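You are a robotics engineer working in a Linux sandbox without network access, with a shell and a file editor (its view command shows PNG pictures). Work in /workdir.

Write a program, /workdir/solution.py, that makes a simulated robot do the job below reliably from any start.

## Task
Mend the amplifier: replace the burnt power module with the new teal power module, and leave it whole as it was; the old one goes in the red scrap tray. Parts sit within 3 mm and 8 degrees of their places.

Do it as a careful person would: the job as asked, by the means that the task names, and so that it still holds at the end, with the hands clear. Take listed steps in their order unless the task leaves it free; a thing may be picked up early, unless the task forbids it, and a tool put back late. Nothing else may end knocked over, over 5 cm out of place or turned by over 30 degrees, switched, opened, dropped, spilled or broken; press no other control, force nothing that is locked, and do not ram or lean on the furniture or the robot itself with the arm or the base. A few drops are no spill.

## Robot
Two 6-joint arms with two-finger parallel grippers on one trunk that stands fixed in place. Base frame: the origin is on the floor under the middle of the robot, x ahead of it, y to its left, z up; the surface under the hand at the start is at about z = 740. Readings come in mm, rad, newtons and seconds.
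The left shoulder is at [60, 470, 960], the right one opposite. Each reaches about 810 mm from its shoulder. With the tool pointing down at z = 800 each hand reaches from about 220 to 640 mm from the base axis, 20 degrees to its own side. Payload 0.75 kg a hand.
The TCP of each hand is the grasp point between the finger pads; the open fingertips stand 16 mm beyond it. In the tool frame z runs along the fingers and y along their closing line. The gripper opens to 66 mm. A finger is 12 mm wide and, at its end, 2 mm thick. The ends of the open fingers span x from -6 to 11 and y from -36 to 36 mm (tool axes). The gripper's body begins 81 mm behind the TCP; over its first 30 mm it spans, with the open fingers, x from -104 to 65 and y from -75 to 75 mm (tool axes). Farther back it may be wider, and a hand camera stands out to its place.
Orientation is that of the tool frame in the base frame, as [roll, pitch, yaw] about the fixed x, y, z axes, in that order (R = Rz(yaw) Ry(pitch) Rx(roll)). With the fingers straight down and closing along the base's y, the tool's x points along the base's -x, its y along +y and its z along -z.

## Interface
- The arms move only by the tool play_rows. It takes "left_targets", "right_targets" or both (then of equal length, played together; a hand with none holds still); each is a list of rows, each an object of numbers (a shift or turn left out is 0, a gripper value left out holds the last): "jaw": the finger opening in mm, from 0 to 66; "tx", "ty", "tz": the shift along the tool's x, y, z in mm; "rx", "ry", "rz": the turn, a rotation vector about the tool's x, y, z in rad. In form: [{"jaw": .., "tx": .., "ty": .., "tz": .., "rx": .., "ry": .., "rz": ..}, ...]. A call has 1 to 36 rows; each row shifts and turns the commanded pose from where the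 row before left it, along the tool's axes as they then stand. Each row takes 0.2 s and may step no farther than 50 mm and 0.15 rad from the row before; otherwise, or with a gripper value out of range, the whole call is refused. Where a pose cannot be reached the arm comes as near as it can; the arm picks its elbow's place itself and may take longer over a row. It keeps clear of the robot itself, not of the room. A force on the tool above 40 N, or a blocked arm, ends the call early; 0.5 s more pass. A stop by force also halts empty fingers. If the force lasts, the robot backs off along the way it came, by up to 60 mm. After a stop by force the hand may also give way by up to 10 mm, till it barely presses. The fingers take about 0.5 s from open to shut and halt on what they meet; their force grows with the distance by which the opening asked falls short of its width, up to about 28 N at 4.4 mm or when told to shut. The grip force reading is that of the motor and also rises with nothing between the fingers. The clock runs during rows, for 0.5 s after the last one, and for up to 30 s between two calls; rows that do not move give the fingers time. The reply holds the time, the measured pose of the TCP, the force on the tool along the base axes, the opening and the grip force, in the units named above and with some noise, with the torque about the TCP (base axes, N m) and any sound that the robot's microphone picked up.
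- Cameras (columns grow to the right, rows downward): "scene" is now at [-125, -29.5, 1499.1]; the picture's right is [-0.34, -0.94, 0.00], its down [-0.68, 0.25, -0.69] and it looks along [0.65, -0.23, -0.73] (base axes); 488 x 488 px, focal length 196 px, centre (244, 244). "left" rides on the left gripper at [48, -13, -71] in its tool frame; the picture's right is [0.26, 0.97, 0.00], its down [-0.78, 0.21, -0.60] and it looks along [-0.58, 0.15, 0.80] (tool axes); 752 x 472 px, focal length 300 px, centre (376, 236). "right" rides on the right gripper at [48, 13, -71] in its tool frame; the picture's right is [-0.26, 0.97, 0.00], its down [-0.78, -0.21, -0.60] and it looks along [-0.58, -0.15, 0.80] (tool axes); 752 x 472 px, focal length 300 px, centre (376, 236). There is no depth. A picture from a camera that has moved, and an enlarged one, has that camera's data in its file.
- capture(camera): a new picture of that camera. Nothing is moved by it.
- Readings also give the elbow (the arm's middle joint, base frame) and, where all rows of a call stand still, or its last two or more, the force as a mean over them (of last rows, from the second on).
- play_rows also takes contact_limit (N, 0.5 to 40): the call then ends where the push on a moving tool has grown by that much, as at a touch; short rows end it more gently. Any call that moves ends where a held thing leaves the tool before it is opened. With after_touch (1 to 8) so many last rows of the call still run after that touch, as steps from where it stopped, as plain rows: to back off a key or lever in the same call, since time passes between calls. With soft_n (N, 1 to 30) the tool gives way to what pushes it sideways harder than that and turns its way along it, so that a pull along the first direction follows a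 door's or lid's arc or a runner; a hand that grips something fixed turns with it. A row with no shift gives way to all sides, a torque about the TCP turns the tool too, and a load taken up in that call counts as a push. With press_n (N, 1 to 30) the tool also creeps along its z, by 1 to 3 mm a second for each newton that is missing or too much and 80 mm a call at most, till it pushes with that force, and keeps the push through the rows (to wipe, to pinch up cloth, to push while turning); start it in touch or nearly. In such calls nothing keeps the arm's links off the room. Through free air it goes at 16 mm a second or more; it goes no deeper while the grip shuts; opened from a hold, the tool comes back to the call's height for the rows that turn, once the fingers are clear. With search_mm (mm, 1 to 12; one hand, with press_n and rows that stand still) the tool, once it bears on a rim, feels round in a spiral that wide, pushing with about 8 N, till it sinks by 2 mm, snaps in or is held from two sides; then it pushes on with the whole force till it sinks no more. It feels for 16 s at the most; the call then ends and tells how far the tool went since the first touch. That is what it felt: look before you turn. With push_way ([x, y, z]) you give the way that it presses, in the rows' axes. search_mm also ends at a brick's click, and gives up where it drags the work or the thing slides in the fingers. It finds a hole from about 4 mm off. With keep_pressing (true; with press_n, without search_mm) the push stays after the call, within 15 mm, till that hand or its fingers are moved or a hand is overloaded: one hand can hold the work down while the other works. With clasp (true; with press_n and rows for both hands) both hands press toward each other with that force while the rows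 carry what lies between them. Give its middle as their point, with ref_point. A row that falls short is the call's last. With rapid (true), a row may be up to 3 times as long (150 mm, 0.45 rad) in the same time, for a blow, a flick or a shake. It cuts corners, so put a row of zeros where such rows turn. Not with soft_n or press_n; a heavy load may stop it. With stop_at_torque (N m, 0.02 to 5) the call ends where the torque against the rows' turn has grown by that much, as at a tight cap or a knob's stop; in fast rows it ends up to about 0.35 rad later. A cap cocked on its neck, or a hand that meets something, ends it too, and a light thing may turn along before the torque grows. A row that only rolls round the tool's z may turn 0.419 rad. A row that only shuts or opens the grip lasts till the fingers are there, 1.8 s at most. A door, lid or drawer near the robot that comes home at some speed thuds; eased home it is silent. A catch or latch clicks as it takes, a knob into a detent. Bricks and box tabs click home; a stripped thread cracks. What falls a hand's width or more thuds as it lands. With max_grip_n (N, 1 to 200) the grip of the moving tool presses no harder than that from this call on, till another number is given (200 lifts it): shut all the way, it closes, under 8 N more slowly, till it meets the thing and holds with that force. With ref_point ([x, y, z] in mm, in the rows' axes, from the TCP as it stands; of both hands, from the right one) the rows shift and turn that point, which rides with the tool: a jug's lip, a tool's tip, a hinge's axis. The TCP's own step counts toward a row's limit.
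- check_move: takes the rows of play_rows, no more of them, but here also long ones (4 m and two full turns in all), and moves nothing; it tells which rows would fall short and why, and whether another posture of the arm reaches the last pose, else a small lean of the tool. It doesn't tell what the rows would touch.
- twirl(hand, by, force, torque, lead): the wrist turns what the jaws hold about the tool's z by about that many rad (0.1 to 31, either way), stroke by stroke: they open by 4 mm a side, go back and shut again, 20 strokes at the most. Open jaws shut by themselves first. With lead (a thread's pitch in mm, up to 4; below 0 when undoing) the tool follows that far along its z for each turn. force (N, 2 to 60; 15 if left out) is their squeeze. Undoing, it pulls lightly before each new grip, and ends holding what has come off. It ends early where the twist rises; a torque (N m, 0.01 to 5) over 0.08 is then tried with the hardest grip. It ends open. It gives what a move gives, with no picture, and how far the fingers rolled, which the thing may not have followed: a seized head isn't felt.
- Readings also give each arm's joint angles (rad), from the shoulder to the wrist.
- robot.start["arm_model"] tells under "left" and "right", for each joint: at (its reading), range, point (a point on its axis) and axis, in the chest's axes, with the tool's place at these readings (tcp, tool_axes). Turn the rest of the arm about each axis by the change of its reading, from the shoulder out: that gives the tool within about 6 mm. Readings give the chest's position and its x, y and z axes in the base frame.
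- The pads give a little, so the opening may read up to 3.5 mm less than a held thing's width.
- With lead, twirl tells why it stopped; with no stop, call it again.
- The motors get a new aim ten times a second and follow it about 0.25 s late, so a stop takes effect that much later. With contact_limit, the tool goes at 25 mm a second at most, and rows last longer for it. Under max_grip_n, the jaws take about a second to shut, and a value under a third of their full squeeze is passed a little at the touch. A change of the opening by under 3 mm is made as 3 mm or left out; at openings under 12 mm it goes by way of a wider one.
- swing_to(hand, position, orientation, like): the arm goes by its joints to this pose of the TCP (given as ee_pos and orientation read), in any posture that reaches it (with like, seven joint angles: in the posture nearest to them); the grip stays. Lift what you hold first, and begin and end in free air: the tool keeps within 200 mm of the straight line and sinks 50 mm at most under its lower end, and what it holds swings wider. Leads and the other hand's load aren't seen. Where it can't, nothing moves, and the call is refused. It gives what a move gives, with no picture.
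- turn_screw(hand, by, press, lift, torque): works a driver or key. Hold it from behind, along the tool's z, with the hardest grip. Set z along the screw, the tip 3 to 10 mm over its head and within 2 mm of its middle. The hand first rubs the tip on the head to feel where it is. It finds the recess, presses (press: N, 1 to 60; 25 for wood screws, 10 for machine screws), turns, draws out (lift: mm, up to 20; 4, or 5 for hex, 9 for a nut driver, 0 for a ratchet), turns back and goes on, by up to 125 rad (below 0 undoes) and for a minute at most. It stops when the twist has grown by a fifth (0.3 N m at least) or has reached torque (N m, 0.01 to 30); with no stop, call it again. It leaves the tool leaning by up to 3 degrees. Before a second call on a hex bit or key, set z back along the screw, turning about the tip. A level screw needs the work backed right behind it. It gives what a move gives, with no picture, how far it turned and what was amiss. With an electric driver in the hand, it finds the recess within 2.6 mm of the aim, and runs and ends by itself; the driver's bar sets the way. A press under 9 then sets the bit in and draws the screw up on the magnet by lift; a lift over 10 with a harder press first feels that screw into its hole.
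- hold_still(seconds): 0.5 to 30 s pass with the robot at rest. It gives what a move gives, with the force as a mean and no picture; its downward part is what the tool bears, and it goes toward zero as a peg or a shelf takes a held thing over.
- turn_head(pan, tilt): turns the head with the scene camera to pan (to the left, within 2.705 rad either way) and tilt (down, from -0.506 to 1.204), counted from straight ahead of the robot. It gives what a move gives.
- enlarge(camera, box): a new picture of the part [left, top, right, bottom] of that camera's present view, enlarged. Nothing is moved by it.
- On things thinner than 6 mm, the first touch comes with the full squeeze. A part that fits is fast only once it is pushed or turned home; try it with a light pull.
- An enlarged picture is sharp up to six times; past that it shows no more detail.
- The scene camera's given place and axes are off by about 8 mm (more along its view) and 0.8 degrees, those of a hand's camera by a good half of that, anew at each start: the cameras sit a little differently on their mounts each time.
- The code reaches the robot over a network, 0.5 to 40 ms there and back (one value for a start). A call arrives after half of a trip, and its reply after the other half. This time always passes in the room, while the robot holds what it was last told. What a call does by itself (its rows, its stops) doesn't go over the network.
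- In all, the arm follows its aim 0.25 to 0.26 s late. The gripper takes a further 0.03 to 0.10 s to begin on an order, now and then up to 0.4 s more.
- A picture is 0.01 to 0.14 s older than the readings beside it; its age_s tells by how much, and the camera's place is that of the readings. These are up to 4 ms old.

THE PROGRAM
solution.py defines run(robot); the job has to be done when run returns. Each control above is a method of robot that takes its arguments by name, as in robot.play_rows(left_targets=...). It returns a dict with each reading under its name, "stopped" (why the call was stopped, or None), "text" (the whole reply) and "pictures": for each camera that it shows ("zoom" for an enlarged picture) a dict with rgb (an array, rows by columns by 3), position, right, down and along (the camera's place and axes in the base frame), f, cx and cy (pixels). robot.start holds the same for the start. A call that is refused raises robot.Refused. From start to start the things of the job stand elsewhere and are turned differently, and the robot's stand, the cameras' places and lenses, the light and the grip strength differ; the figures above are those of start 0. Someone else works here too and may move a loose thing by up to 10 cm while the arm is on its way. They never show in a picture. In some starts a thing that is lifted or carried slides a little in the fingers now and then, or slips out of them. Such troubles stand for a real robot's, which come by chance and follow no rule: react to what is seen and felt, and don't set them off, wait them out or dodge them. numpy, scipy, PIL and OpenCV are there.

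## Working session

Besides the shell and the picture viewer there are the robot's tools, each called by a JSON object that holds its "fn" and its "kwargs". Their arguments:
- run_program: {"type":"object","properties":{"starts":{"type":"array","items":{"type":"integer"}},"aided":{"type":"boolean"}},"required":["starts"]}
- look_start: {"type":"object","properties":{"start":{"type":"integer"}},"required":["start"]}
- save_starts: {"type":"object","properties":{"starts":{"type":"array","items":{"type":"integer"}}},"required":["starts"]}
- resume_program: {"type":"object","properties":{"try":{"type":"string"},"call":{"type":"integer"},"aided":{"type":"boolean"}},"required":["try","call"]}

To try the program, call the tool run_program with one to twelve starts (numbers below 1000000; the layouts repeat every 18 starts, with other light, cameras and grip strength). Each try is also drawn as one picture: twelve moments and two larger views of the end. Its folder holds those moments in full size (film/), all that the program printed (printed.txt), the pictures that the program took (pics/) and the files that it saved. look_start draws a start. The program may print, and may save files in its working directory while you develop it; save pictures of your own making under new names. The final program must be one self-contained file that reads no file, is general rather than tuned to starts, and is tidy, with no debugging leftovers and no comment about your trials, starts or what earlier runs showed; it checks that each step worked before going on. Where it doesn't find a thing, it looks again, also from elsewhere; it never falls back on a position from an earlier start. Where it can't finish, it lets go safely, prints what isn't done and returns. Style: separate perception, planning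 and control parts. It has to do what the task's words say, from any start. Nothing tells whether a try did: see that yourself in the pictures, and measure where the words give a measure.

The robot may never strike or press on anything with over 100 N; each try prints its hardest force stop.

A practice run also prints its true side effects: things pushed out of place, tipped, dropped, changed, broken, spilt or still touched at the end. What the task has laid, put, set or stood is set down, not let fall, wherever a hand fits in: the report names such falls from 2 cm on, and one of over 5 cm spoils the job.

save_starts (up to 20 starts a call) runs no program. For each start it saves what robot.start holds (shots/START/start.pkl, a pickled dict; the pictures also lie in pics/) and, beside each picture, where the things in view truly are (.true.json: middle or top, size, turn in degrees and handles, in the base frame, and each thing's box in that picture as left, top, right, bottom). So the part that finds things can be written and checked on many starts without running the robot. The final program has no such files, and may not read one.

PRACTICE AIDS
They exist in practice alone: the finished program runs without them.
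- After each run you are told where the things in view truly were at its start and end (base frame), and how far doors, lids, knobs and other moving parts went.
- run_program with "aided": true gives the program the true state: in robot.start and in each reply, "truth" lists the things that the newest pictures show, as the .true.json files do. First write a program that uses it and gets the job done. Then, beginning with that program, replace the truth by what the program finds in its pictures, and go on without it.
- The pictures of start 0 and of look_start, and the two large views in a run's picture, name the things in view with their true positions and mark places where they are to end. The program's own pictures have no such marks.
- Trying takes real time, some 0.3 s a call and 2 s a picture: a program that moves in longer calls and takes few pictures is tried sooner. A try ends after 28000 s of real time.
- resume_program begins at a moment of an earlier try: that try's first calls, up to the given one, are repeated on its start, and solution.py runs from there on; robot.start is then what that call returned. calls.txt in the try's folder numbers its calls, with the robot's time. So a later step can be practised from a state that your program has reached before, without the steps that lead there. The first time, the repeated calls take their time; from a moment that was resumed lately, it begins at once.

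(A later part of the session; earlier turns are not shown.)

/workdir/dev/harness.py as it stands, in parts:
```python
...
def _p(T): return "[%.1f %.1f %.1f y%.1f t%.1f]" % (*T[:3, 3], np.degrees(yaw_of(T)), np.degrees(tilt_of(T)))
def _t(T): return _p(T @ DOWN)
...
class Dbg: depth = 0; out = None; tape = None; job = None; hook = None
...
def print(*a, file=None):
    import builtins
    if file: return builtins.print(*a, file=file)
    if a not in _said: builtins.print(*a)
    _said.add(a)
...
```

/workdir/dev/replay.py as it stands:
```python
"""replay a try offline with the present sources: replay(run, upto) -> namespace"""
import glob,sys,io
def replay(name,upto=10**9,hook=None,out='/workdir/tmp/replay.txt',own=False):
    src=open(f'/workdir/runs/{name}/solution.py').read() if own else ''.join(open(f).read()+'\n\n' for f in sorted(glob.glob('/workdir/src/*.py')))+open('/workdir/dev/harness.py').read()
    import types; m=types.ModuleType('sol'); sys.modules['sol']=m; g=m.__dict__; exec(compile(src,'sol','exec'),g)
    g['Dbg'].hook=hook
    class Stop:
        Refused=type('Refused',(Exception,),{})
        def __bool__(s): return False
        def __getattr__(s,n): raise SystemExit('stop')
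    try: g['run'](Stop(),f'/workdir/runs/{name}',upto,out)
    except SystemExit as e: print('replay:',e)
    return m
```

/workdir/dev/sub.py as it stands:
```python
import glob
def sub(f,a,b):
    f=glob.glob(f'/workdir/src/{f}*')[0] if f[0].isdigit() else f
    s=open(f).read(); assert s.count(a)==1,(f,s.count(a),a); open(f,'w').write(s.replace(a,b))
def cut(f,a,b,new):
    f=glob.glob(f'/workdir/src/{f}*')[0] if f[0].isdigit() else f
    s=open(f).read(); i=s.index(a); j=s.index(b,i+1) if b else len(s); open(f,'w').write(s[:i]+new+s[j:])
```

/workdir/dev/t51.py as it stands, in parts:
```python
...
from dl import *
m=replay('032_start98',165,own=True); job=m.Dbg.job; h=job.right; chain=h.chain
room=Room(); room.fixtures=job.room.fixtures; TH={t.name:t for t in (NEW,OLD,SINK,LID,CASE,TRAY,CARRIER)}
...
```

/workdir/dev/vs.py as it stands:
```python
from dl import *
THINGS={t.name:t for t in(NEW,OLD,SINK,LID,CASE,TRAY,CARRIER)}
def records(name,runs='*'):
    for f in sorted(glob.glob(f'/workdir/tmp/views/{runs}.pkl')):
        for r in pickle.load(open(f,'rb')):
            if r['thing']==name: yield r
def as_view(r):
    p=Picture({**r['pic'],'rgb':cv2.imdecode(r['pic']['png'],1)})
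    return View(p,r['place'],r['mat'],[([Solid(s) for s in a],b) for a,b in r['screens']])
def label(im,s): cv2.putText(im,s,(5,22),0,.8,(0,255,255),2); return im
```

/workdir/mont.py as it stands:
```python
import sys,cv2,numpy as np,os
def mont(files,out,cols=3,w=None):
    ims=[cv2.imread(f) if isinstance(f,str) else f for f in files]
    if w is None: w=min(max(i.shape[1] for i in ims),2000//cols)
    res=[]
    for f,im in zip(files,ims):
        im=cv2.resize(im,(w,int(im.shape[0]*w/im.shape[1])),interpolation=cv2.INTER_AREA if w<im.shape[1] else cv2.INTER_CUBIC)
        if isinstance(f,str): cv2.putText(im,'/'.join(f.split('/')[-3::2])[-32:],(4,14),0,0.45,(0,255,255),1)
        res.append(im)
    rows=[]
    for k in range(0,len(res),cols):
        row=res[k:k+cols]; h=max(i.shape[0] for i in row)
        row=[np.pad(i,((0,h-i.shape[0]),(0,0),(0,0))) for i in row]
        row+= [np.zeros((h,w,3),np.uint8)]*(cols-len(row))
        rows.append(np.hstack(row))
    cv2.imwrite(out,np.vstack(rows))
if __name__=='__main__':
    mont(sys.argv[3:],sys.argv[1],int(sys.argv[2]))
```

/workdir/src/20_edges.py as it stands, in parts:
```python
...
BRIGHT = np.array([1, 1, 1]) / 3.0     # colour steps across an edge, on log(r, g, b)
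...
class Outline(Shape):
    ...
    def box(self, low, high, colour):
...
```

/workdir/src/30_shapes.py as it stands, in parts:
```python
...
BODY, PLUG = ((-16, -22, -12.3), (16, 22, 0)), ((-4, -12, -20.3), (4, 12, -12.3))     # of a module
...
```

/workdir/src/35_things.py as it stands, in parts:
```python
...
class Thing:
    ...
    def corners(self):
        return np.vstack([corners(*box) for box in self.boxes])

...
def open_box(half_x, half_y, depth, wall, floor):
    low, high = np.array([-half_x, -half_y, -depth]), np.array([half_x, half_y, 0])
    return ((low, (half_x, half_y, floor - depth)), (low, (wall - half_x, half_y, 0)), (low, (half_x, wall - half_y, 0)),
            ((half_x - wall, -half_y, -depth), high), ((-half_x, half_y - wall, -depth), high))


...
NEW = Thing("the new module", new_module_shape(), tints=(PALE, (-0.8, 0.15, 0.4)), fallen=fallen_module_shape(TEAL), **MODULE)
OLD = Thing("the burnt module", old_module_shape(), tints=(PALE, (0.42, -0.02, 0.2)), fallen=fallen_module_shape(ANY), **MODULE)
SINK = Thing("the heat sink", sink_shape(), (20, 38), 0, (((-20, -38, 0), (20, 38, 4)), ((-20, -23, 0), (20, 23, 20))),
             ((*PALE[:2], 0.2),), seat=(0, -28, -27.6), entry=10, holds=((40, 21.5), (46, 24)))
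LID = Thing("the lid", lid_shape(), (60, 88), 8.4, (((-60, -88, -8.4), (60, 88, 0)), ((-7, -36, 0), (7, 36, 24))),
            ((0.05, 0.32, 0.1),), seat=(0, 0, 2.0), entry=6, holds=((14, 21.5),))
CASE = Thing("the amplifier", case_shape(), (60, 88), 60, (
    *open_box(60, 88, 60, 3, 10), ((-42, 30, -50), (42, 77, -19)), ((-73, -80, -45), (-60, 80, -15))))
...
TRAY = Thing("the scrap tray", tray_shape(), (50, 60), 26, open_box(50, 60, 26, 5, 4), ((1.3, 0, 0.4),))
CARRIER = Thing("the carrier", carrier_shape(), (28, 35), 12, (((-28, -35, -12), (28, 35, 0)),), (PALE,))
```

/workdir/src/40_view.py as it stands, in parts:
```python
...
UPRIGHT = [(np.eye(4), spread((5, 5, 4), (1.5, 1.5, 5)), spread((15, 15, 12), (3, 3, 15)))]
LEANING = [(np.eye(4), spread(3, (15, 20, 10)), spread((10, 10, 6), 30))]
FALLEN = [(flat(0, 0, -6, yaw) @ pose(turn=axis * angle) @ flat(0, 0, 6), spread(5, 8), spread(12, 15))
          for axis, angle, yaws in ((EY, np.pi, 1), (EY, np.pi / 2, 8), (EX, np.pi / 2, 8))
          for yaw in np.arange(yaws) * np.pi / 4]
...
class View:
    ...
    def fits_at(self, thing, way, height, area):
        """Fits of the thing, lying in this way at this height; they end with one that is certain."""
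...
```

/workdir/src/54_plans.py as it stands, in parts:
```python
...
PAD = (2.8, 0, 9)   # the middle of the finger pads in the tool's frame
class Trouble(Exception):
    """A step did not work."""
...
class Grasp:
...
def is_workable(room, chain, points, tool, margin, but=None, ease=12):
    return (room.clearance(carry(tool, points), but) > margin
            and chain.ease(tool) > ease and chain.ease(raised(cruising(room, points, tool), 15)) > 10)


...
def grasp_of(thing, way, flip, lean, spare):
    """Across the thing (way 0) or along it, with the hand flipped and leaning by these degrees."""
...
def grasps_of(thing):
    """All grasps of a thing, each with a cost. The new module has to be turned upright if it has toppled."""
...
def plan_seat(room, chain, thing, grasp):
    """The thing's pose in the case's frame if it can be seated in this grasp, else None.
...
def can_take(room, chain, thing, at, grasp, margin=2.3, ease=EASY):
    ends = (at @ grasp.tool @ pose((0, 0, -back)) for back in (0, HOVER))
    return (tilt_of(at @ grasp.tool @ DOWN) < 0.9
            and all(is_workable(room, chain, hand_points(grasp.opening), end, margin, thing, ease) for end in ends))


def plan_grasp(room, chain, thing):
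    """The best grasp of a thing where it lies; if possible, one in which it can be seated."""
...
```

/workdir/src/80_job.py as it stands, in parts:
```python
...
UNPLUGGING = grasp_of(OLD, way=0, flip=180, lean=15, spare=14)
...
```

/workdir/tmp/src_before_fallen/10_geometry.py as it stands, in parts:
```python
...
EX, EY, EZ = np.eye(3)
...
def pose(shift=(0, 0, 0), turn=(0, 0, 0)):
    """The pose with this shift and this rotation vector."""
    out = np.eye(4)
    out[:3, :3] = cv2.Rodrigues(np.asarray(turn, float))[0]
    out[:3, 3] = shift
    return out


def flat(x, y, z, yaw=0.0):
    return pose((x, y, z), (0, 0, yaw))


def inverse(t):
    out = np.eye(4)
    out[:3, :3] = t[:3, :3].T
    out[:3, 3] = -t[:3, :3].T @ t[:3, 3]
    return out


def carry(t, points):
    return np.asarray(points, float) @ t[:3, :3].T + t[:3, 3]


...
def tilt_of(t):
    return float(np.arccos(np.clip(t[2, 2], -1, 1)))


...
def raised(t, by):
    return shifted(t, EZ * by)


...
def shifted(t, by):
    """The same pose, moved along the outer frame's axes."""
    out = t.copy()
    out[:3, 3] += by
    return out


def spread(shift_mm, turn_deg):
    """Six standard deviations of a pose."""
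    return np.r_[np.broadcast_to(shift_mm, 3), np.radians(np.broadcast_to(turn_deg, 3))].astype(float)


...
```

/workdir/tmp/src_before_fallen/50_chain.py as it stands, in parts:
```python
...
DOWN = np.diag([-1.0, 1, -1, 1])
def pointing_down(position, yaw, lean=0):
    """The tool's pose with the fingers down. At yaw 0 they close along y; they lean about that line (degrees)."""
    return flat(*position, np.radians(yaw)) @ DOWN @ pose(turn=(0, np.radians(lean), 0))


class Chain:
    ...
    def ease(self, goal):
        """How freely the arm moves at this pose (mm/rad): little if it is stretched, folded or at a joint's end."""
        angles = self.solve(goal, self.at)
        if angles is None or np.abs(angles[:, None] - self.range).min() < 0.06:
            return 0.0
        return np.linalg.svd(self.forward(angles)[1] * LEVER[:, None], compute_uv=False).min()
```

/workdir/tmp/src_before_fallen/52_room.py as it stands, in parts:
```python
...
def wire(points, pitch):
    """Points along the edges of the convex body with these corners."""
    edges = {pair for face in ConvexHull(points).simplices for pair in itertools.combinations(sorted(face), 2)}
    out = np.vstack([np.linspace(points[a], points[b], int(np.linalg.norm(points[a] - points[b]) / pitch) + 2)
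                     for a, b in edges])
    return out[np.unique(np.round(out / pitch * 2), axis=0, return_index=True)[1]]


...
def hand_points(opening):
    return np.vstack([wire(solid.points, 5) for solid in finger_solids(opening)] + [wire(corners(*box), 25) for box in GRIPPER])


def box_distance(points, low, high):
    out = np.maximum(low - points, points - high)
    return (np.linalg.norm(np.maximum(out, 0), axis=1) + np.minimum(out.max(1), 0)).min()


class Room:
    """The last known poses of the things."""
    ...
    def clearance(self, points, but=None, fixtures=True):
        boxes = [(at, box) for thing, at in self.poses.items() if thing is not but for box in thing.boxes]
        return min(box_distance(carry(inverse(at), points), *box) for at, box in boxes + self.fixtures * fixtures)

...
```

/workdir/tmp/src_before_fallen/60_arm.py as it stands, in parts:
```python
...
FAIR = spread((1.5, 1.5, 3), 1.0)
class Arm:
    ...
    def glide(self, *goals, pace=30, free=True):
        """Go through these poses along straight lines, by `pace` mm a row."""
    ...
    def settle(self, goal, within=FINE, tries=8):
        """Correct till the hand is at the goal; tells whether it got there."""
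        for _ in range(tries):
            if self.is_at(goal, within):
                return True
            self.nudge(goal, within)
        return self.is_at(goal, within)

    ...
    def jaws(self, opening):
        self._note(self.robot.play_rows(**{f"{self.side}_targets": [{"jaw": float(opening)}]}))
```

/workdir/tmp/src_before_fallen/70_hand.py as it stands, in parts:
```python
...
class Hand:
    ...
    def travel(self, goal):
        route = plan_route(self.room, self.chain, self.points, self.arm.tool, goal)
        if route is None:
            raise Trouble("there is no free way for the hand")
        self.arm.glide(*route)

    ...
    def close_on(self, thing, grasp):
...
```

View /workdir/tmp/m.png

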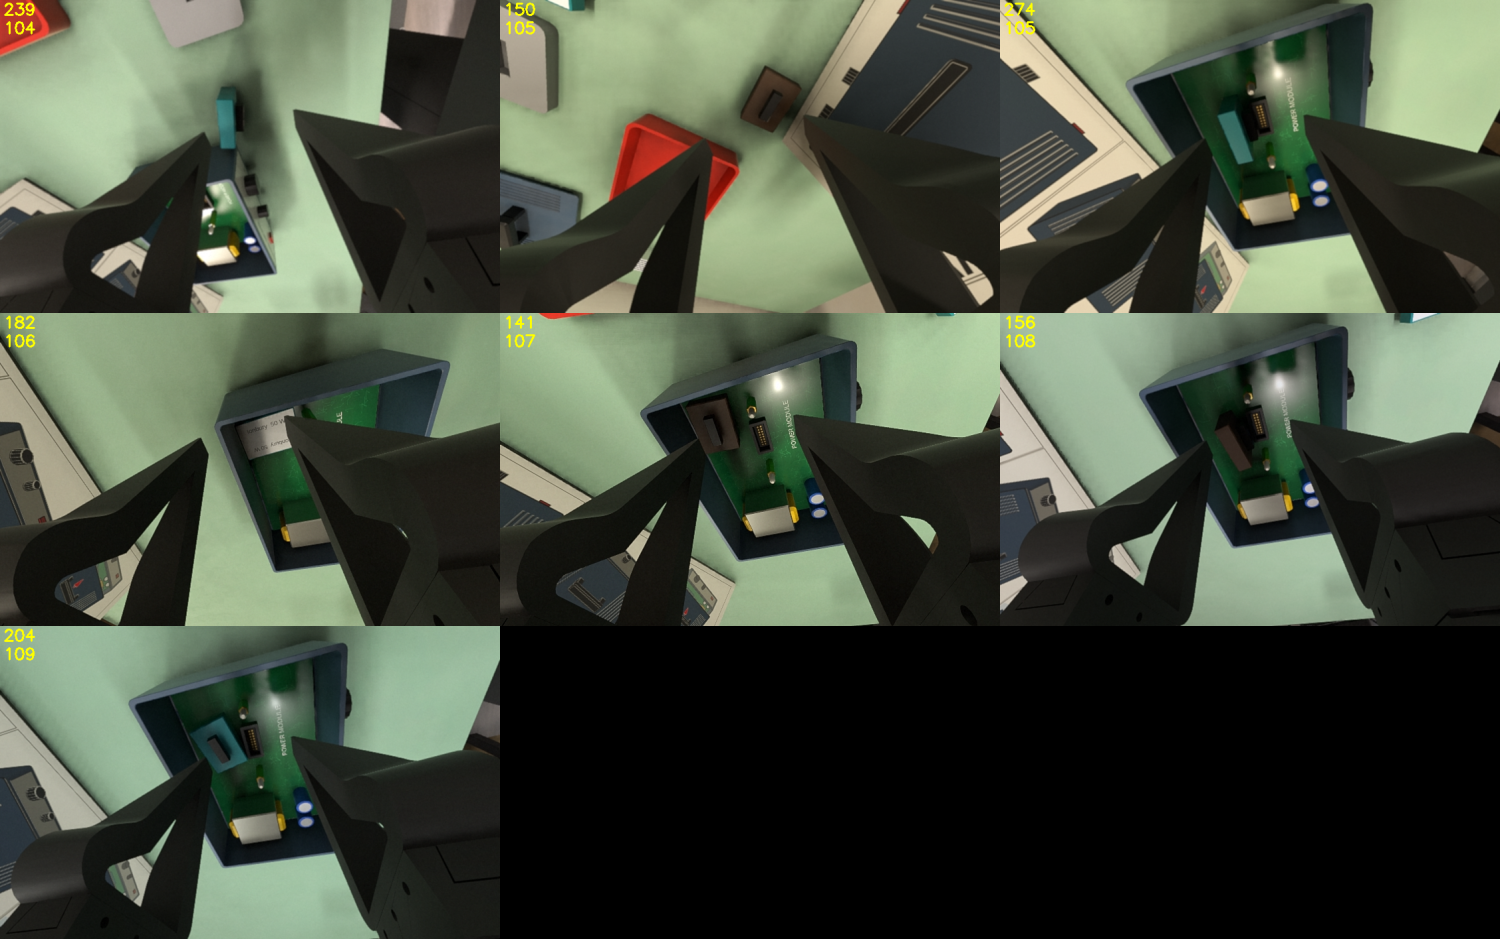

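```bash
cd /workdir && cat > dev/t53.py <<'E'
import sys,time,numpy as np
from replay import replay
for a in sys.argv[1:]:
    run,n,name=a.split(':')
    m=replay(run,int(n),own=True); job=m.Dbg.job; room=job.room; chain=job.right.chain; th=getattr(m,name)
    print(run,n,'in case',m._p(m.inverse(room.poses[m.CASE])@room.poses[th]))
    at=room.poses[th]; res=[]
    for c,g in m.grasps_of(th):
        if m.tilt_of(at@g.tool@m.DOWN)>.9: continue
        per={}
        for back in (0,35):
            tool=at@g.tool@m.pose((0,0,-back)); pts=m.carry(tool,m.hand_points(g.opening))
            for t,a_ in room.poses.items():
                if t is not th:
                    for i,b in enumerate(t.boxes): per[t.name[4:9],i,back]=m.box_distance(m.carry(m.inverse(a_),pts),*b)
            for i,(a_,b) in enumerate(room.fixtures): per['fix',i,back]=m.box_distance(m.carry(m.inverse(a_),pts),*b)
        k=min(per,key=per.get); res.append((round(float(per[k]),1),k,m._t(g.tool),g.opening,round(float(chain.ease(at@g.tool)))))
    for r in sorted(res,reverse=True)[:4]: print('   ',r)
E
PYTHONPATH=$PYTHONPATH:dev:. timeout 580 python3 dev/t53.py 033_start104:240:NEW 033_start109:205:NEW 033_start107:142:OLD 033_start106:183:NEW 2>&1 | grep -v "DROP\|dropped\|replay"; grep -B3 -A3 "not seen in the f" runs/033_start104/log.txt | cut -c1-170
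```

```text
put the burnt module in the scrap tray: the burnt module is not seen in the fingers
fit the new module: the fingers cannot get at the new module
033_start104 240 in case [-59.6 -120.1 -44.8 y-19.1 t90.9]
    (-1.3, ('ampli', 1, 0), '[-8.0 0.0 -17.0 y180.0 t105.0]', 58, 40)
    (-1.4, ('ampli', 2, 0), '[-6.4 0.0 0.9 y0.0 t60.0]', 58, 49)
    (-1.4, ('ampli', 1, 0), '[-8.0 0.0 -17.0 y180.0 t105.0]', 52, 40)
    (-1.4, ('ampli', 1, 0), '[-8.0 0.0 -1.0 y0.0 t75.0]', 58, 50)
fit the new module: the new module is no longer seen where it was
fit the new module: the fingers cannot get at the new module
033_start109 205 in case [28.6 -31.9 -49.0 y-19.4 t179.6]
    (0.3, ('ampli', 3, 0), '[2.8 -0.0 -21.0 y0.0 t180.0]', 52, 0)
    (-0.6, ('ampli', 2, 0), '[5.0 -0.0 -20.0 y180.0 t165.0]', 58, 0)
    (-0.6, ('ampli', 2, 0), '[-0.4 0.0 -21.4 y0.0 t165.0]', 52, 37)
    (-0.7, ('ampli', 2, 0), '[6.9 -0.0 -18.4 y180.0 t150.0]', 52, 0)
put the burnt module in the scrap tray: the fingers cannot get at the burnt module
033_start107 142 in case [33.1 -52.8 -27.5 y-4.5 t5.9]
    (-1.2, ('ampli', 3, 0), '[0.0 0.4 3.4 y90.0 t15.0]', 40, 37)
    (-1.2, ('ampli', 3, 0), '[-0.0 -6.9 0.4 y-90.0 t30.0]', 40, 36)
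    (-1.2, ('ampli', 3, 0), '[-0.0 -2.8 3.0 y-90.0 t0.0]', 40, 24)
    (-1.2, ('ampli', 3, 0), '[-0.0 -0.4 3.4 y-90.0 t15.0]', 40, 0)
fit the new module: the fingers cannot get at the new module
033_start106 183 in case [31.4 -56.6 -29.6 y-86.3 t0.0]
    (-0.6, ('ampli', 3, 0), '[2.8 0.0 3.0 y0.0 t0.0]', 58, 46)
    (-0.6, ('ampli', 3, 0), '[-2.8 0.0 3.0 y180.0 t0.0]', 58, 46)
    (-0.8, ('ampli', 3, 0), '[6.9 0.0 0.4 y0.0 t30.0]', 58, 28)
    (-1.0, ('ampli', 3, 35), '[0.4 0.0 3.4 y0.0 t15.0]', 58, 41)
 159     r jaws [352.0 -160.7 761.3 y137.1 t1.1] miss  F [-2 -3  3] w 30.8
 159    lift T[352.0 -160.7 761.3 y137.1 t1.1]
 160     r glide [351.5 -159.3 842.7 y137.4 t0.8] miss 0.5 -1.4 1.1 0.0 -0.3 -0.4 F [-1 -2 -9] w 30.8
 161     !! check_grip Trouble('the burnt module is not seen in the fingers')
 161  recover
 161   end_brace
 162   r glide [351.8 -159.0 843.7 y137.4 t0.9] miss -0.3 -0.3 0.0 -0.1 0.1 -0.0 F [ 0 -1 -8] w 30.8
```

```bash
cd /workdir && cat > dev/t54.py <<'E'
import sys,time,numpy as np,functools
from replay import replay
from dl import *
m=replay('032_start98',165,own=True); job=m.Dbg.job; chain=job.right.chain
room=Room(); room.fixtures=job.room.fixtures; TH={t.name:t for t in (NEW,OLD,SINK,LID,CASE,TRAY,CARRIER)}
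room.poses={TH[t.name]:a for t,a in job.room.poses.items()}; del room.poses[NEW]
case=room.poses[CASE]
for b in (((-4,-63,-50),(4,-55,-17)),((-4,-1,-50),(4,7,-17)),((-7,-43,-50),(7,-13,-40))): room.fixtures=room.fixtures+[(case,b)]
def G(axis,width,point,leans,spares=(8,)):
    base={0:pose(turn=(0,0,np.pi/2)),1:np.eye(4),2:pose(turn=(np.pi/2,0,0))}[axis]
    return [(shifted(base@pointing_down((0,0,0),flip,lean),point)@pose(np.negative(PAD)),width+sp) for flip in (0,180) for lean in leans for sp in spares]
ALL=range(180,-180,-15)
sets={'now':[(g.tool,g.opening) for _,g in grasps_of(OLD) if g.opening-g.width==8],
 'offset':sum([G(0,32,(0,s*14,z),ALL) + G(1,44,(s*10,0,z),ALL) for s in(-1,1) for z in (-6,-12)],[]),
 'plugx':G(0,8,(0,0,-21),(150,165,180,-165,-150)),'plugy':G(1,24,(0,0,-21),(150,165,180,-165,-150)),
 'thick':sum([G(2,12.3,(s*13,0,-6),ALL) for s in (-1,1)],[])}
def ok(at,gs):
    for tool,op in gs:
        t=at@tool
        if tilt_of(t@DOWN)<.9 and all(room.clearance(carry(t@pose((0,0,-b)),hand_points(op)))>.5 for b in (0,35)) and chain.ease(t)>12: return True
    return False
rng=np.random.default_rng(0); W=np.vstack([wire(corners(*b),4) for b in (BODY,PLUG)])
lies={'up':np.eye(4),'down':FALLEN[0][0],'side':FALLEN[1][0]}
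for zone in ('in','out'):
  for name,lie in lies.items():
    rows=[]
    while len(rows)<25:
        xy=rng.uniform((-50,-80),(50,25)) if zone=='in' else rng.uniform((-110,-220),(130,-100))
        at=case@flat(*xy,0,rng.uniform(0,6.28))@lie; at=raised(at,(750 if zone=='in' else 740)+1.5-carry(at,NEW.corners)[:,2].min())
        if room.clearance(carry(at,W))<0.5: continue
        at=raised(at,-1.5); r={k:ok(at,v) for k,v in sets.items()}
        r['drag']=r['now']
        if not r['now']:
            pts=carry(at,NEW.corners); top=pts[pts[:,2]>pts[:,2].max()-1].mean(0)
            for d,a in itertools.product((15,30,45),range(0,360,45)):
                sh=d*np.array([np.cos(np.radians(a)),np.sin(np.radians(a)),0])
                if min(room.clearance(carry(shifted(at,sh*k+2*EZ),W)) for k in (.5,1))>-1 and ok(shifted(at,sh),sets['now']) and any(all(room.clearance(carry(pointing_down(top+16*EZ+sh*k,y),hand_points(0)))>.5 for k in (0,1)) for y in (90,45,0,135)): r['drag']=True; break
        rows.append(r)
    print(zone,name,{k:sum(r[k] or r['now'] for r in rows) for k in rows[0]},'all grasps',sum(any(r[k] for k in sets) for r in rows),'everything',sum(any(r.values()) for r in rows),flush=True)
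E
PYTHONPATH=$PYTHONPATH:dev:. timeout 575 python3 dev/t54.py
```

```text
replay: stop
in up {'now': 7, 'offset': 7, 'plugx': 7, 'plugy': 7, 'thick': 7, 'drag': 22} all grasps 7 everything 22
in down {'now': 6, 'offset': 6, 'plugx': 16, 'plugy': 22, 'thick': 6, 'drag': 20} all grasps 23 everything 25
in side {'now': 2, 'offset': 6, 'plugx': 2, 'plugy': 2, 'thick': 20, 'drag': 12} all grasps 21 everything 23
out up {'now': 25, 'offset': 25, 'plugx': 25, 'plugy': 25, 'thick': 25, 'drag': 25} all grasps 25 everything 25
out down {'now': 25, 'offset': 25, 'plugx': 25, 'plugy': 25, 'thick': 25, 'drag': 25} all grasps 25 everything 25
out side {'now': 21, 'offset': 24, 'plugx': 21, 'plugy': 21, 'thick': 25, 'drag': 25} all grasps 25 everything 25
```

```bash
cd /workdir && PYTHONPATH=$PYTHONPATH:dev:. python3 - <<'E'
from sub import sub,cut
sub('35','''@dataclasses.dataclass(frozen=True, eq=False)
class Thing:''','''def tipped(axis, degrees):
    """A module turned about the middle of its body."""
    return flat(0, 0, -6) @ pose(turn=axis * np.radians(degrees)) @ flat(0, 0, 6)


@dataclasses.dataclass(frozen=True, eq=False)
class Hold:
    """Where fingers from above can take a thing that lies in a certain way."""
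    yaw: float              # 90 closes across the thing, 0 along it
    width: float
    height: float           # of the finger pads
    lie: np.ndarray = dataclasses.field(default_factory=pose)


@dataclasses.dataclass(frozen=True, eq=False)
class Thing:''')
sub('35',"# its width and the TCP's height above its origin, taken across and perhaps along","# the first is the one in which it is seated")
sub('35','''MODULE = dict(half=(16, 22), height=20.3, boxes=(BODY, PLUG), seat=(0, -28, -27.4), entry=8, holds=((32, 3), (44, 3)))
''','''MODULE = dict(half=(16, 22), height=20.3, boxes=(BODY, PLUG), seat=(0, -28, -27.4), entry=8, holds=(
    Hold(90, 32, -6), Hold(0, 44, -6),
    *(Hold(*how, tipped(EY, 180)) for how in ((0, 44, 0), (90, 32, 0), (0, 24, 9.5))),
    *(Hold(*how, tipped(EY, side)) for how in ((0, 44, -6), (90, 12.3, 7)) for side in (90, -90)),
    *(Hold(90, 32, -6, tipped(EX, side)) for side in (90, -90))))
''')
sub('35','holds=((40, 21.5), (46, 24)))','holds=(Hold(90, 40, 12.5), Hold(0, 46, 15)))')
sub('35','holds=((14, 21.5),))','holds=(Hold(90, 14, 12.5),))')
sub('35','''    *open_box(60, 88, 60, 3, 10), ((-42, 30, -50), (42, 77, -19)), ((-73, -80, -45), (-60, 80, -15))))''',
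'''    *open_box(60, 88, 60, 3, 10),
    ((-42, 30, -50), (42, 77, -19)), ((-73, -80, -45), (-60, 80, -15)),                     # transformer, knobs
    ((-3, -62, -50), (3, -56, -28)), ((-3, 0, -50), (3, 6, -28)), ((-7, -43, -50), (7, -13, -40))))     # posts, socket''')
cut('40','FALLEN = [','\n\ndef tints','''FALLEN = [(flat(0, 0, 0, np.radians(yaw)) @ tipped(axis, degrees), spread(5, 8), spread(12, 15))
          for axis, degrees, yaws in ((EY, 180, 45), (EY, 90, 360), (EX, 90, 360)) for yaw in range(0, yaws, 45)]
''')
cut('54','def grasp_of(','def plan_seat(','''def grasp_of(thing, hold, flip, lean, spare):
    """With the hand flipped and leaning by these degrees. From a lean of 45 to the opposite one is a quarter turn."""
    pads = pointing_down(EZ * hold.height, hold.yaw + flip, lean)
    rest = hold.lie
    if abs(lean) == 45:
        rest = min(rest, pose(turn=pads[:3, 1] * np.radians(-2 * lean)) @ rest, key=lambda lie: round(tilt_of(lie)))
    points = carry(rest, thing.corners)
    return Grasp(inverse(hold.lie) @ pads @ pose(np.negative(PAD)), hold.width, hold.width + spare,
                 fits_case=hold is thing.holds[0] and abs(lean) <= 15,
                 rest=shifted(rest, -np.r_[points[:, :2].mean(0), points[:, 2].min()]))


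@functools.lru_cache(maxsize=None)
def grasps_of(thing):
    """All grasps of a thing, each with a cost. The new module has to be turned upright if it has toppled."""
    costs = []
    for hold, flip, lean, spare in itertools.product(thing.holds, (0, 180), (0, 15, -15, 30, -30, 45, -45), (14, 8)):
        grasp = grasp_of(thing, hold, flip, lean, spare)
        cost = abs(lean) / 2 + 3 * (14 - spare) + 20 * (hold.width < 30) + (0 if thing.is_module else flip)
        costs.append((cost + 100 * tilt_of(grasp.rest) * (thing is NEW), grasp))
    return costs


''')
sub('54','''def resting_on(''','''def plan_drag(room, chain, thing):
    """For a thing that is hemmed in: the shut fingertips on top of it, and a shift to where it can be taken."""
    at, outline = room.poses[thing], wire(thing.corners, 4)
    points = carry(at, thing.corners)
    top = points[points[:, 2] > points[:, 2].max() - 3].mean(0)
    for distance, angle in itertools.product((20, 35, 50), np.radians(range(0, 360, 30))):
        shift = distance * np.array([np.cos(angle), np.sin(angle), 0])
        if (all(room.clearance(carry(shifted(at, shift * k + 4 * EZ), outline), thing) > -2 for k in (0.5, 1))
                and any(can_take(room, chain, thing, shifted(at, shift), grasp, 1, 12) for _, grasp in grasps_of(thing))):
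            for tool in (pointing_down(top + 16 * EZ, yaw) for yaw in (90, 45, 0, 135)):
                if all(is_workable(room, chain, hand_points(0), shifted(tool, shift * k), 1, thing) for k in (0, 1)):
                    return tool, shift
    raise Trouble(f"{thing.name} is hemmed in")


def resting_on(''')
sub('70','''    def unplug(self''','''    def drag(self, start, shift):
        """Slide a thing along under the shut fingertips."""
        self.arm.jaws(0)
        self.travel(raised(start, 20))
        self.arm.settle(raised(start, 20), FAIR)
        self.arm.glide(raised(start, 5), pace=6)
        for share in (0, 0, *np.linspace(0, 1, 9)):
            self.arm.lean(shifted(start, shift * share - EZ * 3), -5)
        self.arm.glide(raised(self.arm.tool, 25), pace=10)

    def unplug(self''')
sub('80','''        hand.close_on(part, UNPLUGGING if self.braced is not None else plan_grasp(self.room, hand.chain, part))
''','''        try:
            grasp = UNPLUGGING if self.braced is not None else plan_grasp(self.room, hand.chain, part)
        except Trouble:
            if not plugged:
                hand.drag(*plan_drag(self.room, hand.chain, part))
            raise
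        hand.close_on(part, grasp)
''')
sub('80','grasp_of(OLD, way=0, flip','grasp_of(OLD, OLD.holds[0], flip')
sub('30','''    shape.box(*PLUG, -BRIGHT)''','''    shape.step = 0.7
    shape.box(*PLUG, -BRIGHT)''')
E
cat > dev/t55.py <<'E'
from dl import *
import dl
src=''.join(open(f).read() for f in sorted(glob.glob('tmp/src_before_fallen/*.py'))); import types,sys
o=types.ModuleType('old'); sys.modules['old']=o; exec(src,o.__dict__)
for a,b in ((NEW,o.NEW),(SINK,o.SINK),(LID,o.LID)):
    print(max(np.abs(g.tool-h.tool).max() for (_,g),(_,h) in list(zip(grasps_of(a),o.grasps_of(b)))), [np.round(g.rest[:3,3],1) for _,g in grasps_of(a)][:1])
for c,g in grasps_of(NEW)[::2]:
    if g.tool[2,1]**2>.5 or 0: pass
import collections
print(collections.Counter((g.width,round(np.degrees(tilt_of(g.rest))),round(np.degrees(tilt_of(g.rest@g.tool@DOWN))),round(float(min(box_distance(carry(g.tool,hand_points(g.opening)),*b) for b in NEW.boxes)),1)) for _,g in grasps_of(NEW)[::2]))
E
PYTHONPATH=$PYTHONPATH:dev:. python3 dev/t55.py; PYTHONPATH=$PYTHONPATH:dev:. timeout 500 python3 dev/collect.py 033 > /dev/null; ls tmp/views | tail -7
```

```text
0.0 [array([ 0. ,  0. , 20.3])]
0.0 [array([0., 0., 0.])]
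0.0 [array([0. , 0. , 8.4])]
Counter({(32, 0, 45, 6.4): 8, (44, 0, 45, 6.4): 8, (44, 90, 45, 6.4): 8, (32, 90, 45, 6.4): 8, (44, 90, 15, 6.4): 8, (44, 90, 30, 6.4): 8, (12.3, 90, 15, 0.2): 8, (12.3, 90, 45, -0.3): 8, (32, 90, 15, 6.4): 8, (32, 90, 30, 6.4): 8, (32, 0, 15, 6.4): 4, (32, 0, 30, 6.4): 4, (44, 0, 15, 6.4): 4, (44, 0, 30, 6.4): 4, (44, 180, 15, 6.4): 4, (44, 180, 30, 6.4): 4, (32, 180, 15, 6.4): 4, (32, 180, 30, 6.4): 4, (24, 180, 15, 0.4): 4, (24, 90, 45, -0.1): 4, (44, 90, 0, 6.4): 4, (12.3, 90, 0, 1.4): 4, (12.3, 90, 30, -0.3): 4, (12.3, 90, 30, -0.4): 4, (32, 90, 0, 6.4): 4, (32, 0, 0, 6.5): 2, (44, 0, 0, 6.5): 2, (44, 180, 0, 6.4): 2, (32, 180, 0, 6.4): 2, (24, 180, 0, 1.6): 2, (24, 180, 30, -0.1): 2, (24, 180, 30, -0.2): 2})
032_start99.pkl
033_start104.pkl
033_start105.pkl
033_start106.pkl
033_start107.pkl
033_start108.pkl
033_start109.pkl
```

```bash
cd /workdir && cat > dev/t56.py <<'E'
from vs import *
import time
from multiprocessing import Pool
def one(r):
    v=as_view(r); th=THINGS[r['thing']]; tr=r['true']; g=r['guess']; area=(g[:2,3]-140,g[:2,3]+140); out=[]
    for way in (UPRIGHT,LEANING,FALLEN):
        fs=[f for h in th.levels for f in v.fits_at(th,way,h,area)]
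        if fs:
            f=max(fs,key=lambda f:f.rank); c=carry(f.pose,(0,0,-10)); e=c-tr['centre']
            good=np.linalg.norm(e[:2])<20 and abs(e[2])<6 and abs(np.degrees(tilt_of(f.pose))-tr['tilt'])<12
            out.append('%s %.2f/%3d t%3d dz%3d'%('ok ' if good else 'BAD',f.share,f.count,np.degrees(tilt_of(f.pose)),e[2]))
        else: out.append(' '*23)
    return '%s %3d %s t%3d z%d | '%(r['run'][9:],r['n'],th.name[4:7],tr['tilt'],tr['centre'][2])+' | '.join(out)
rs=[]; seen=set()
for a in sys.argv[1:]:
  for name in ('the new module','the burnt module'):
    for r in records(name,a+'*'):
        tr=r['true']
        if not tr or r['camera']!='right' or r['held']: continue
        key=(r['run'],name,tuple(tr['centre']),tuple(np.round(r['place'][:3,3]/25)))
        if key in seen or (tr['tilt']<5 and not (name=='the burnt module' and tr['centre'][2]!=762)): continue
        seen.add(key); rs.append(r)
print(len(rs))
with Pool(2) as p:
    for l in p.imap(one,rs): print(l,flush=True)
E
OMP_NUM_THREADS=1 PYTHONPATH=$PYTHONPATH:dev:. timeout 575 python3 dev/t56.py 033 032_start99
```

```text
46
104 239 new t 90 z756 |                         |                         | ok  0.93/162 t 90 dz  0
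104 246 new t 90 z756 |                         |                         | BAD 0.88/145 t 88 dz-13
104 274 new t 90 z756 |                         |                         | BAD 0.75/136 t 92 dz  8
105 274 new t 90 z766 | BAD 0.46/131 t  0 dz  3 | BAD 0.54/131 t 15 dz  2 | ok  0.69/210 t 95 dz  3
105 280 new t 90 z766 | BAD 0.45/141 t  6 dz-16 | BAD 0.48/141 t 54 dz -3 | ok  0.84/176 t 90 dz  3
105 301 new t 90 z766 |                         |                         | BAD 0.63/107 t 91 dz-14
105 310 new t 90 z766 | BAD 0.45/141 t  3 dz -4 | BAD 0.47/130 t 56 dz -7 | BAD 0.71/ 77 t 77 dz-18
105 334 new t 90 z766 |                         | BAD 0.50/118 t 21 dz-16 | BAD 0.72/ 78 t 82 dz-18
109 204 new t180 z760 | BAD 0.64/160 t  2 dz -4 | BAD 0.54/164 t  6 dz -3 | ok  0.88/165 t173 dz -4
109 210 new t180 z760 | BAD 0.52/108 t  0 dz-16 | BAD 0.60/108 t  9 dz-13 | ok  0.86/163 t175 dz -5
104 136 bur t180 z750 |                         |                         |                        
104 138 bur t180 z750 | BAD 0.50/108 t  1 dz  0 | BAD 0.50/108 t  2 dz  0 | ok  0.84/236 t179 dz -1
104 143 bur t180 z750 | BAD 0.61/108 t  0 dz -5 | BAD 0.61/108 t  1 dz -4 | ok  0.85/196 t177 dz  0
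104 153 bur t180 z750 |                         |                         |                        
104 178 bur t180 z750 |                         |                         | ok  0.92/236 t177 dz -1
104 183 bur t180 z750 | BAD 0.46/108 t  3 dz  6 | BAD 0.48/108 t 40 dz  5 | ok  0.74/236 t177 dz  0
104 188 bur t180 z750 | BAD 0.52/108 t  1 dz -2 | BAD 0.51/108 t  2 dz -2 |                        
104 212 bur t180 z754 | BAD 0.73/108 t  1 dz -4 | BAD 0.73/108 t  2 dz -4 | ok  0.90/196 t177 dz  1
105 142 bur t180 z750 | BAD 0.74/ 39 t  3 dz -2 | BAD 0.74/ 46 t 27 dz -1 | BAD 0.84/ 40 t102 dz 14
105 146 bur t180 z750 | BAD 0.79/108 t 13 dz -1 | BAD 0.78/108 t 14 dz -1 |                        
105 150 bur t180 z750 | BAD 0.57/108 t  0 dz -2 | BAD 0.59/108 t 20 dz -4 | ok  0.85/236 t178 dz -2
105 155 bur t180 z750 | BAD 0.73/108 t  1 dz -8 | BAD 0.75/108 t  8 dz -8 | ok  0.83/152 t177 dz -3
105 164 bur t180 z750 | BAD 0.59/108 t  0 dz -1 | BAD 0.68/108 t 24 dz -4 |                        
105 169 bur t180 z750 |                         | BAD 0.62/108 t 31 dz -1 |                        
105 178 bur t180 z750 | BAD 0.72/108 t  1 dz -7 | BAD 0.73/108 t  7 dz -8 | ok  0.88/236 t178 dz -1
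105 182 bur t180 z750 | BAD 0.60/108 t  0 dz -6 | BAD 0.68/108 t 24 dz -4 |                        
105 187 bur t180 z750 |                         | BAD 0.60/108 t 25 dz  1 |                        
105 216 bur t180 z750 | BAD 0.47/108 t  1 dz  0 | BAD 0.48/108 t  3 dz  0 | ok  0.85/236 t178 dz  0
105 220 bur t180 z750 | BAD 0.68/108 t  0 dz -5 | BAD 0.50/108 t  4 dz  0 |                        
105 223 bur t180 z750 |                         |                         |                        
105 241 bur t180 z754 | BAD 0.80/108 t  0 dz -7 | BAD 0.82/108 t  2 dz -7 | ok  0.89/190 t176 dz -2
106 138 bur t149 z764 | BAD 0.68/108 t  6 dz -8 | BAD 0.79/108 t 38 dz -1 | BAD 0.89/226 t130 dz -3
107 141 bur t180 z760 | BAD 0.99/ 94 t  5 dz  2 | BAD 0.99/ 94 t  6 dz  3 | BAD 0.84/ 78 t106 dz 10
107 146 bur t180 z760 | BAD 0.94/108 t  1 dz -5 | BAD 0.94/108 t  1 dz -5 | BAD 0.66/100 t 79 dz -3
107 151 bur t180 z760 | BAD 0.99/108 t  0 dz -5 | BAD 0.99/108 t  1 dz -5 | ok  0.83/166 t177 dz -2
108 156 bur t 90 z766 | BAD 0.51/108 t  4 dz-24 | BAD 0.91/ 74 t 48 dz-16 | BAD 0.84/133 t 74 dz-14
108 160 bur t 90 z766 |                         | BAD 0.54/ 99 t 46 dz -7 | ok  0.90/137 t 88 dz -1
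108 163 bur t 90 z766 | BAD 0.59/108 t  0 dz-21 | BAD 0.80/108 t 39 dz-10 | BAD 0.77/ 69 t 89 dz -7
108 167 bur t 90 z766 |                         | BAD 0.71/ 75 t 41 dz-14 | BAD 0.82/141 t 88 dz -8
108 190 bur t 90 z766 | BAD 0.62/108 t  0 dz-22 | BAD 0.85/ 76 t 33 dz-17 | ok  0.77/190 t 89 dz -2
108 194 bur t 90 z766 |                         | BAD 0.90/ 73 t 56 dz-14 | BAD 0.93/131 t 85 dz -9
109 150 bur t150 z764 | BAD 0.77/ 89 t  9 dz -8 | BAD 0.91/ 90 t 30 dz -4 | ok  0.97/208 t147 dz -1
99 132 bur t180 z760 | BAD 0.92/ 93 t  1 dz -2 | BAD 0.92/ 93 t  1 dz -2 | ok  0.90/213 t178 dz  0
99 135 bur t180 z760 | BAD 0.91/108 t  0 dz -4 | BAD 0.91/108 t  0 dz -4 | ok  0.76/226 t178 dz  0
99 139 bur t180 z760 | BAD 0.92/108 t  1 dz -4 | BAD 0.87/108 t  2 dz -5 | ok  0.73/206 t178 dz  0
99 160 bur t180 z754 | BAD 0.78/108 t  1 dz -4 | BAD 0.78/108 t  6 dz -5 | ok  0.91/196 t178 dz  1
```

```bash
cd /workdir; ls; wc -l src/*; ls tmp | head -50; ls runs | tail -20
```

```text
__pycache__
build.py
dev
mont.py
pics
runs
shots
solution.py
src
start0
tmp
   14 src/00_head.py
  104 src/10_geometry.py
  253 src/20_edges.py
  128 src/30_shapes.py
   84 src/35_things.py
  167 src/40_view.py
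   87 src/45_cameras.py
   51 src/50_chain.py
   70 src/52_room.py
  171 src/54_plans.py
  153 src/60_arm.py
  184 src/70_hand.py
  295 src/80_job.py
 1761 total
all_right.png
all_scene.png
ed.py
kin.pkl
m.png
m1.png
m2.png
p.py
replay.txt
rim.pkl
src_before_fallen
views
030_start91
031_start83
032_start100
032_start101
032_start102
032_start103
032_start92
032_start93
032_start94
032_start95
032_start96
032_start97
032_start98
032_start99
033_start104
033_start105
033_start106
033_start107
033_start108
033_start109
```

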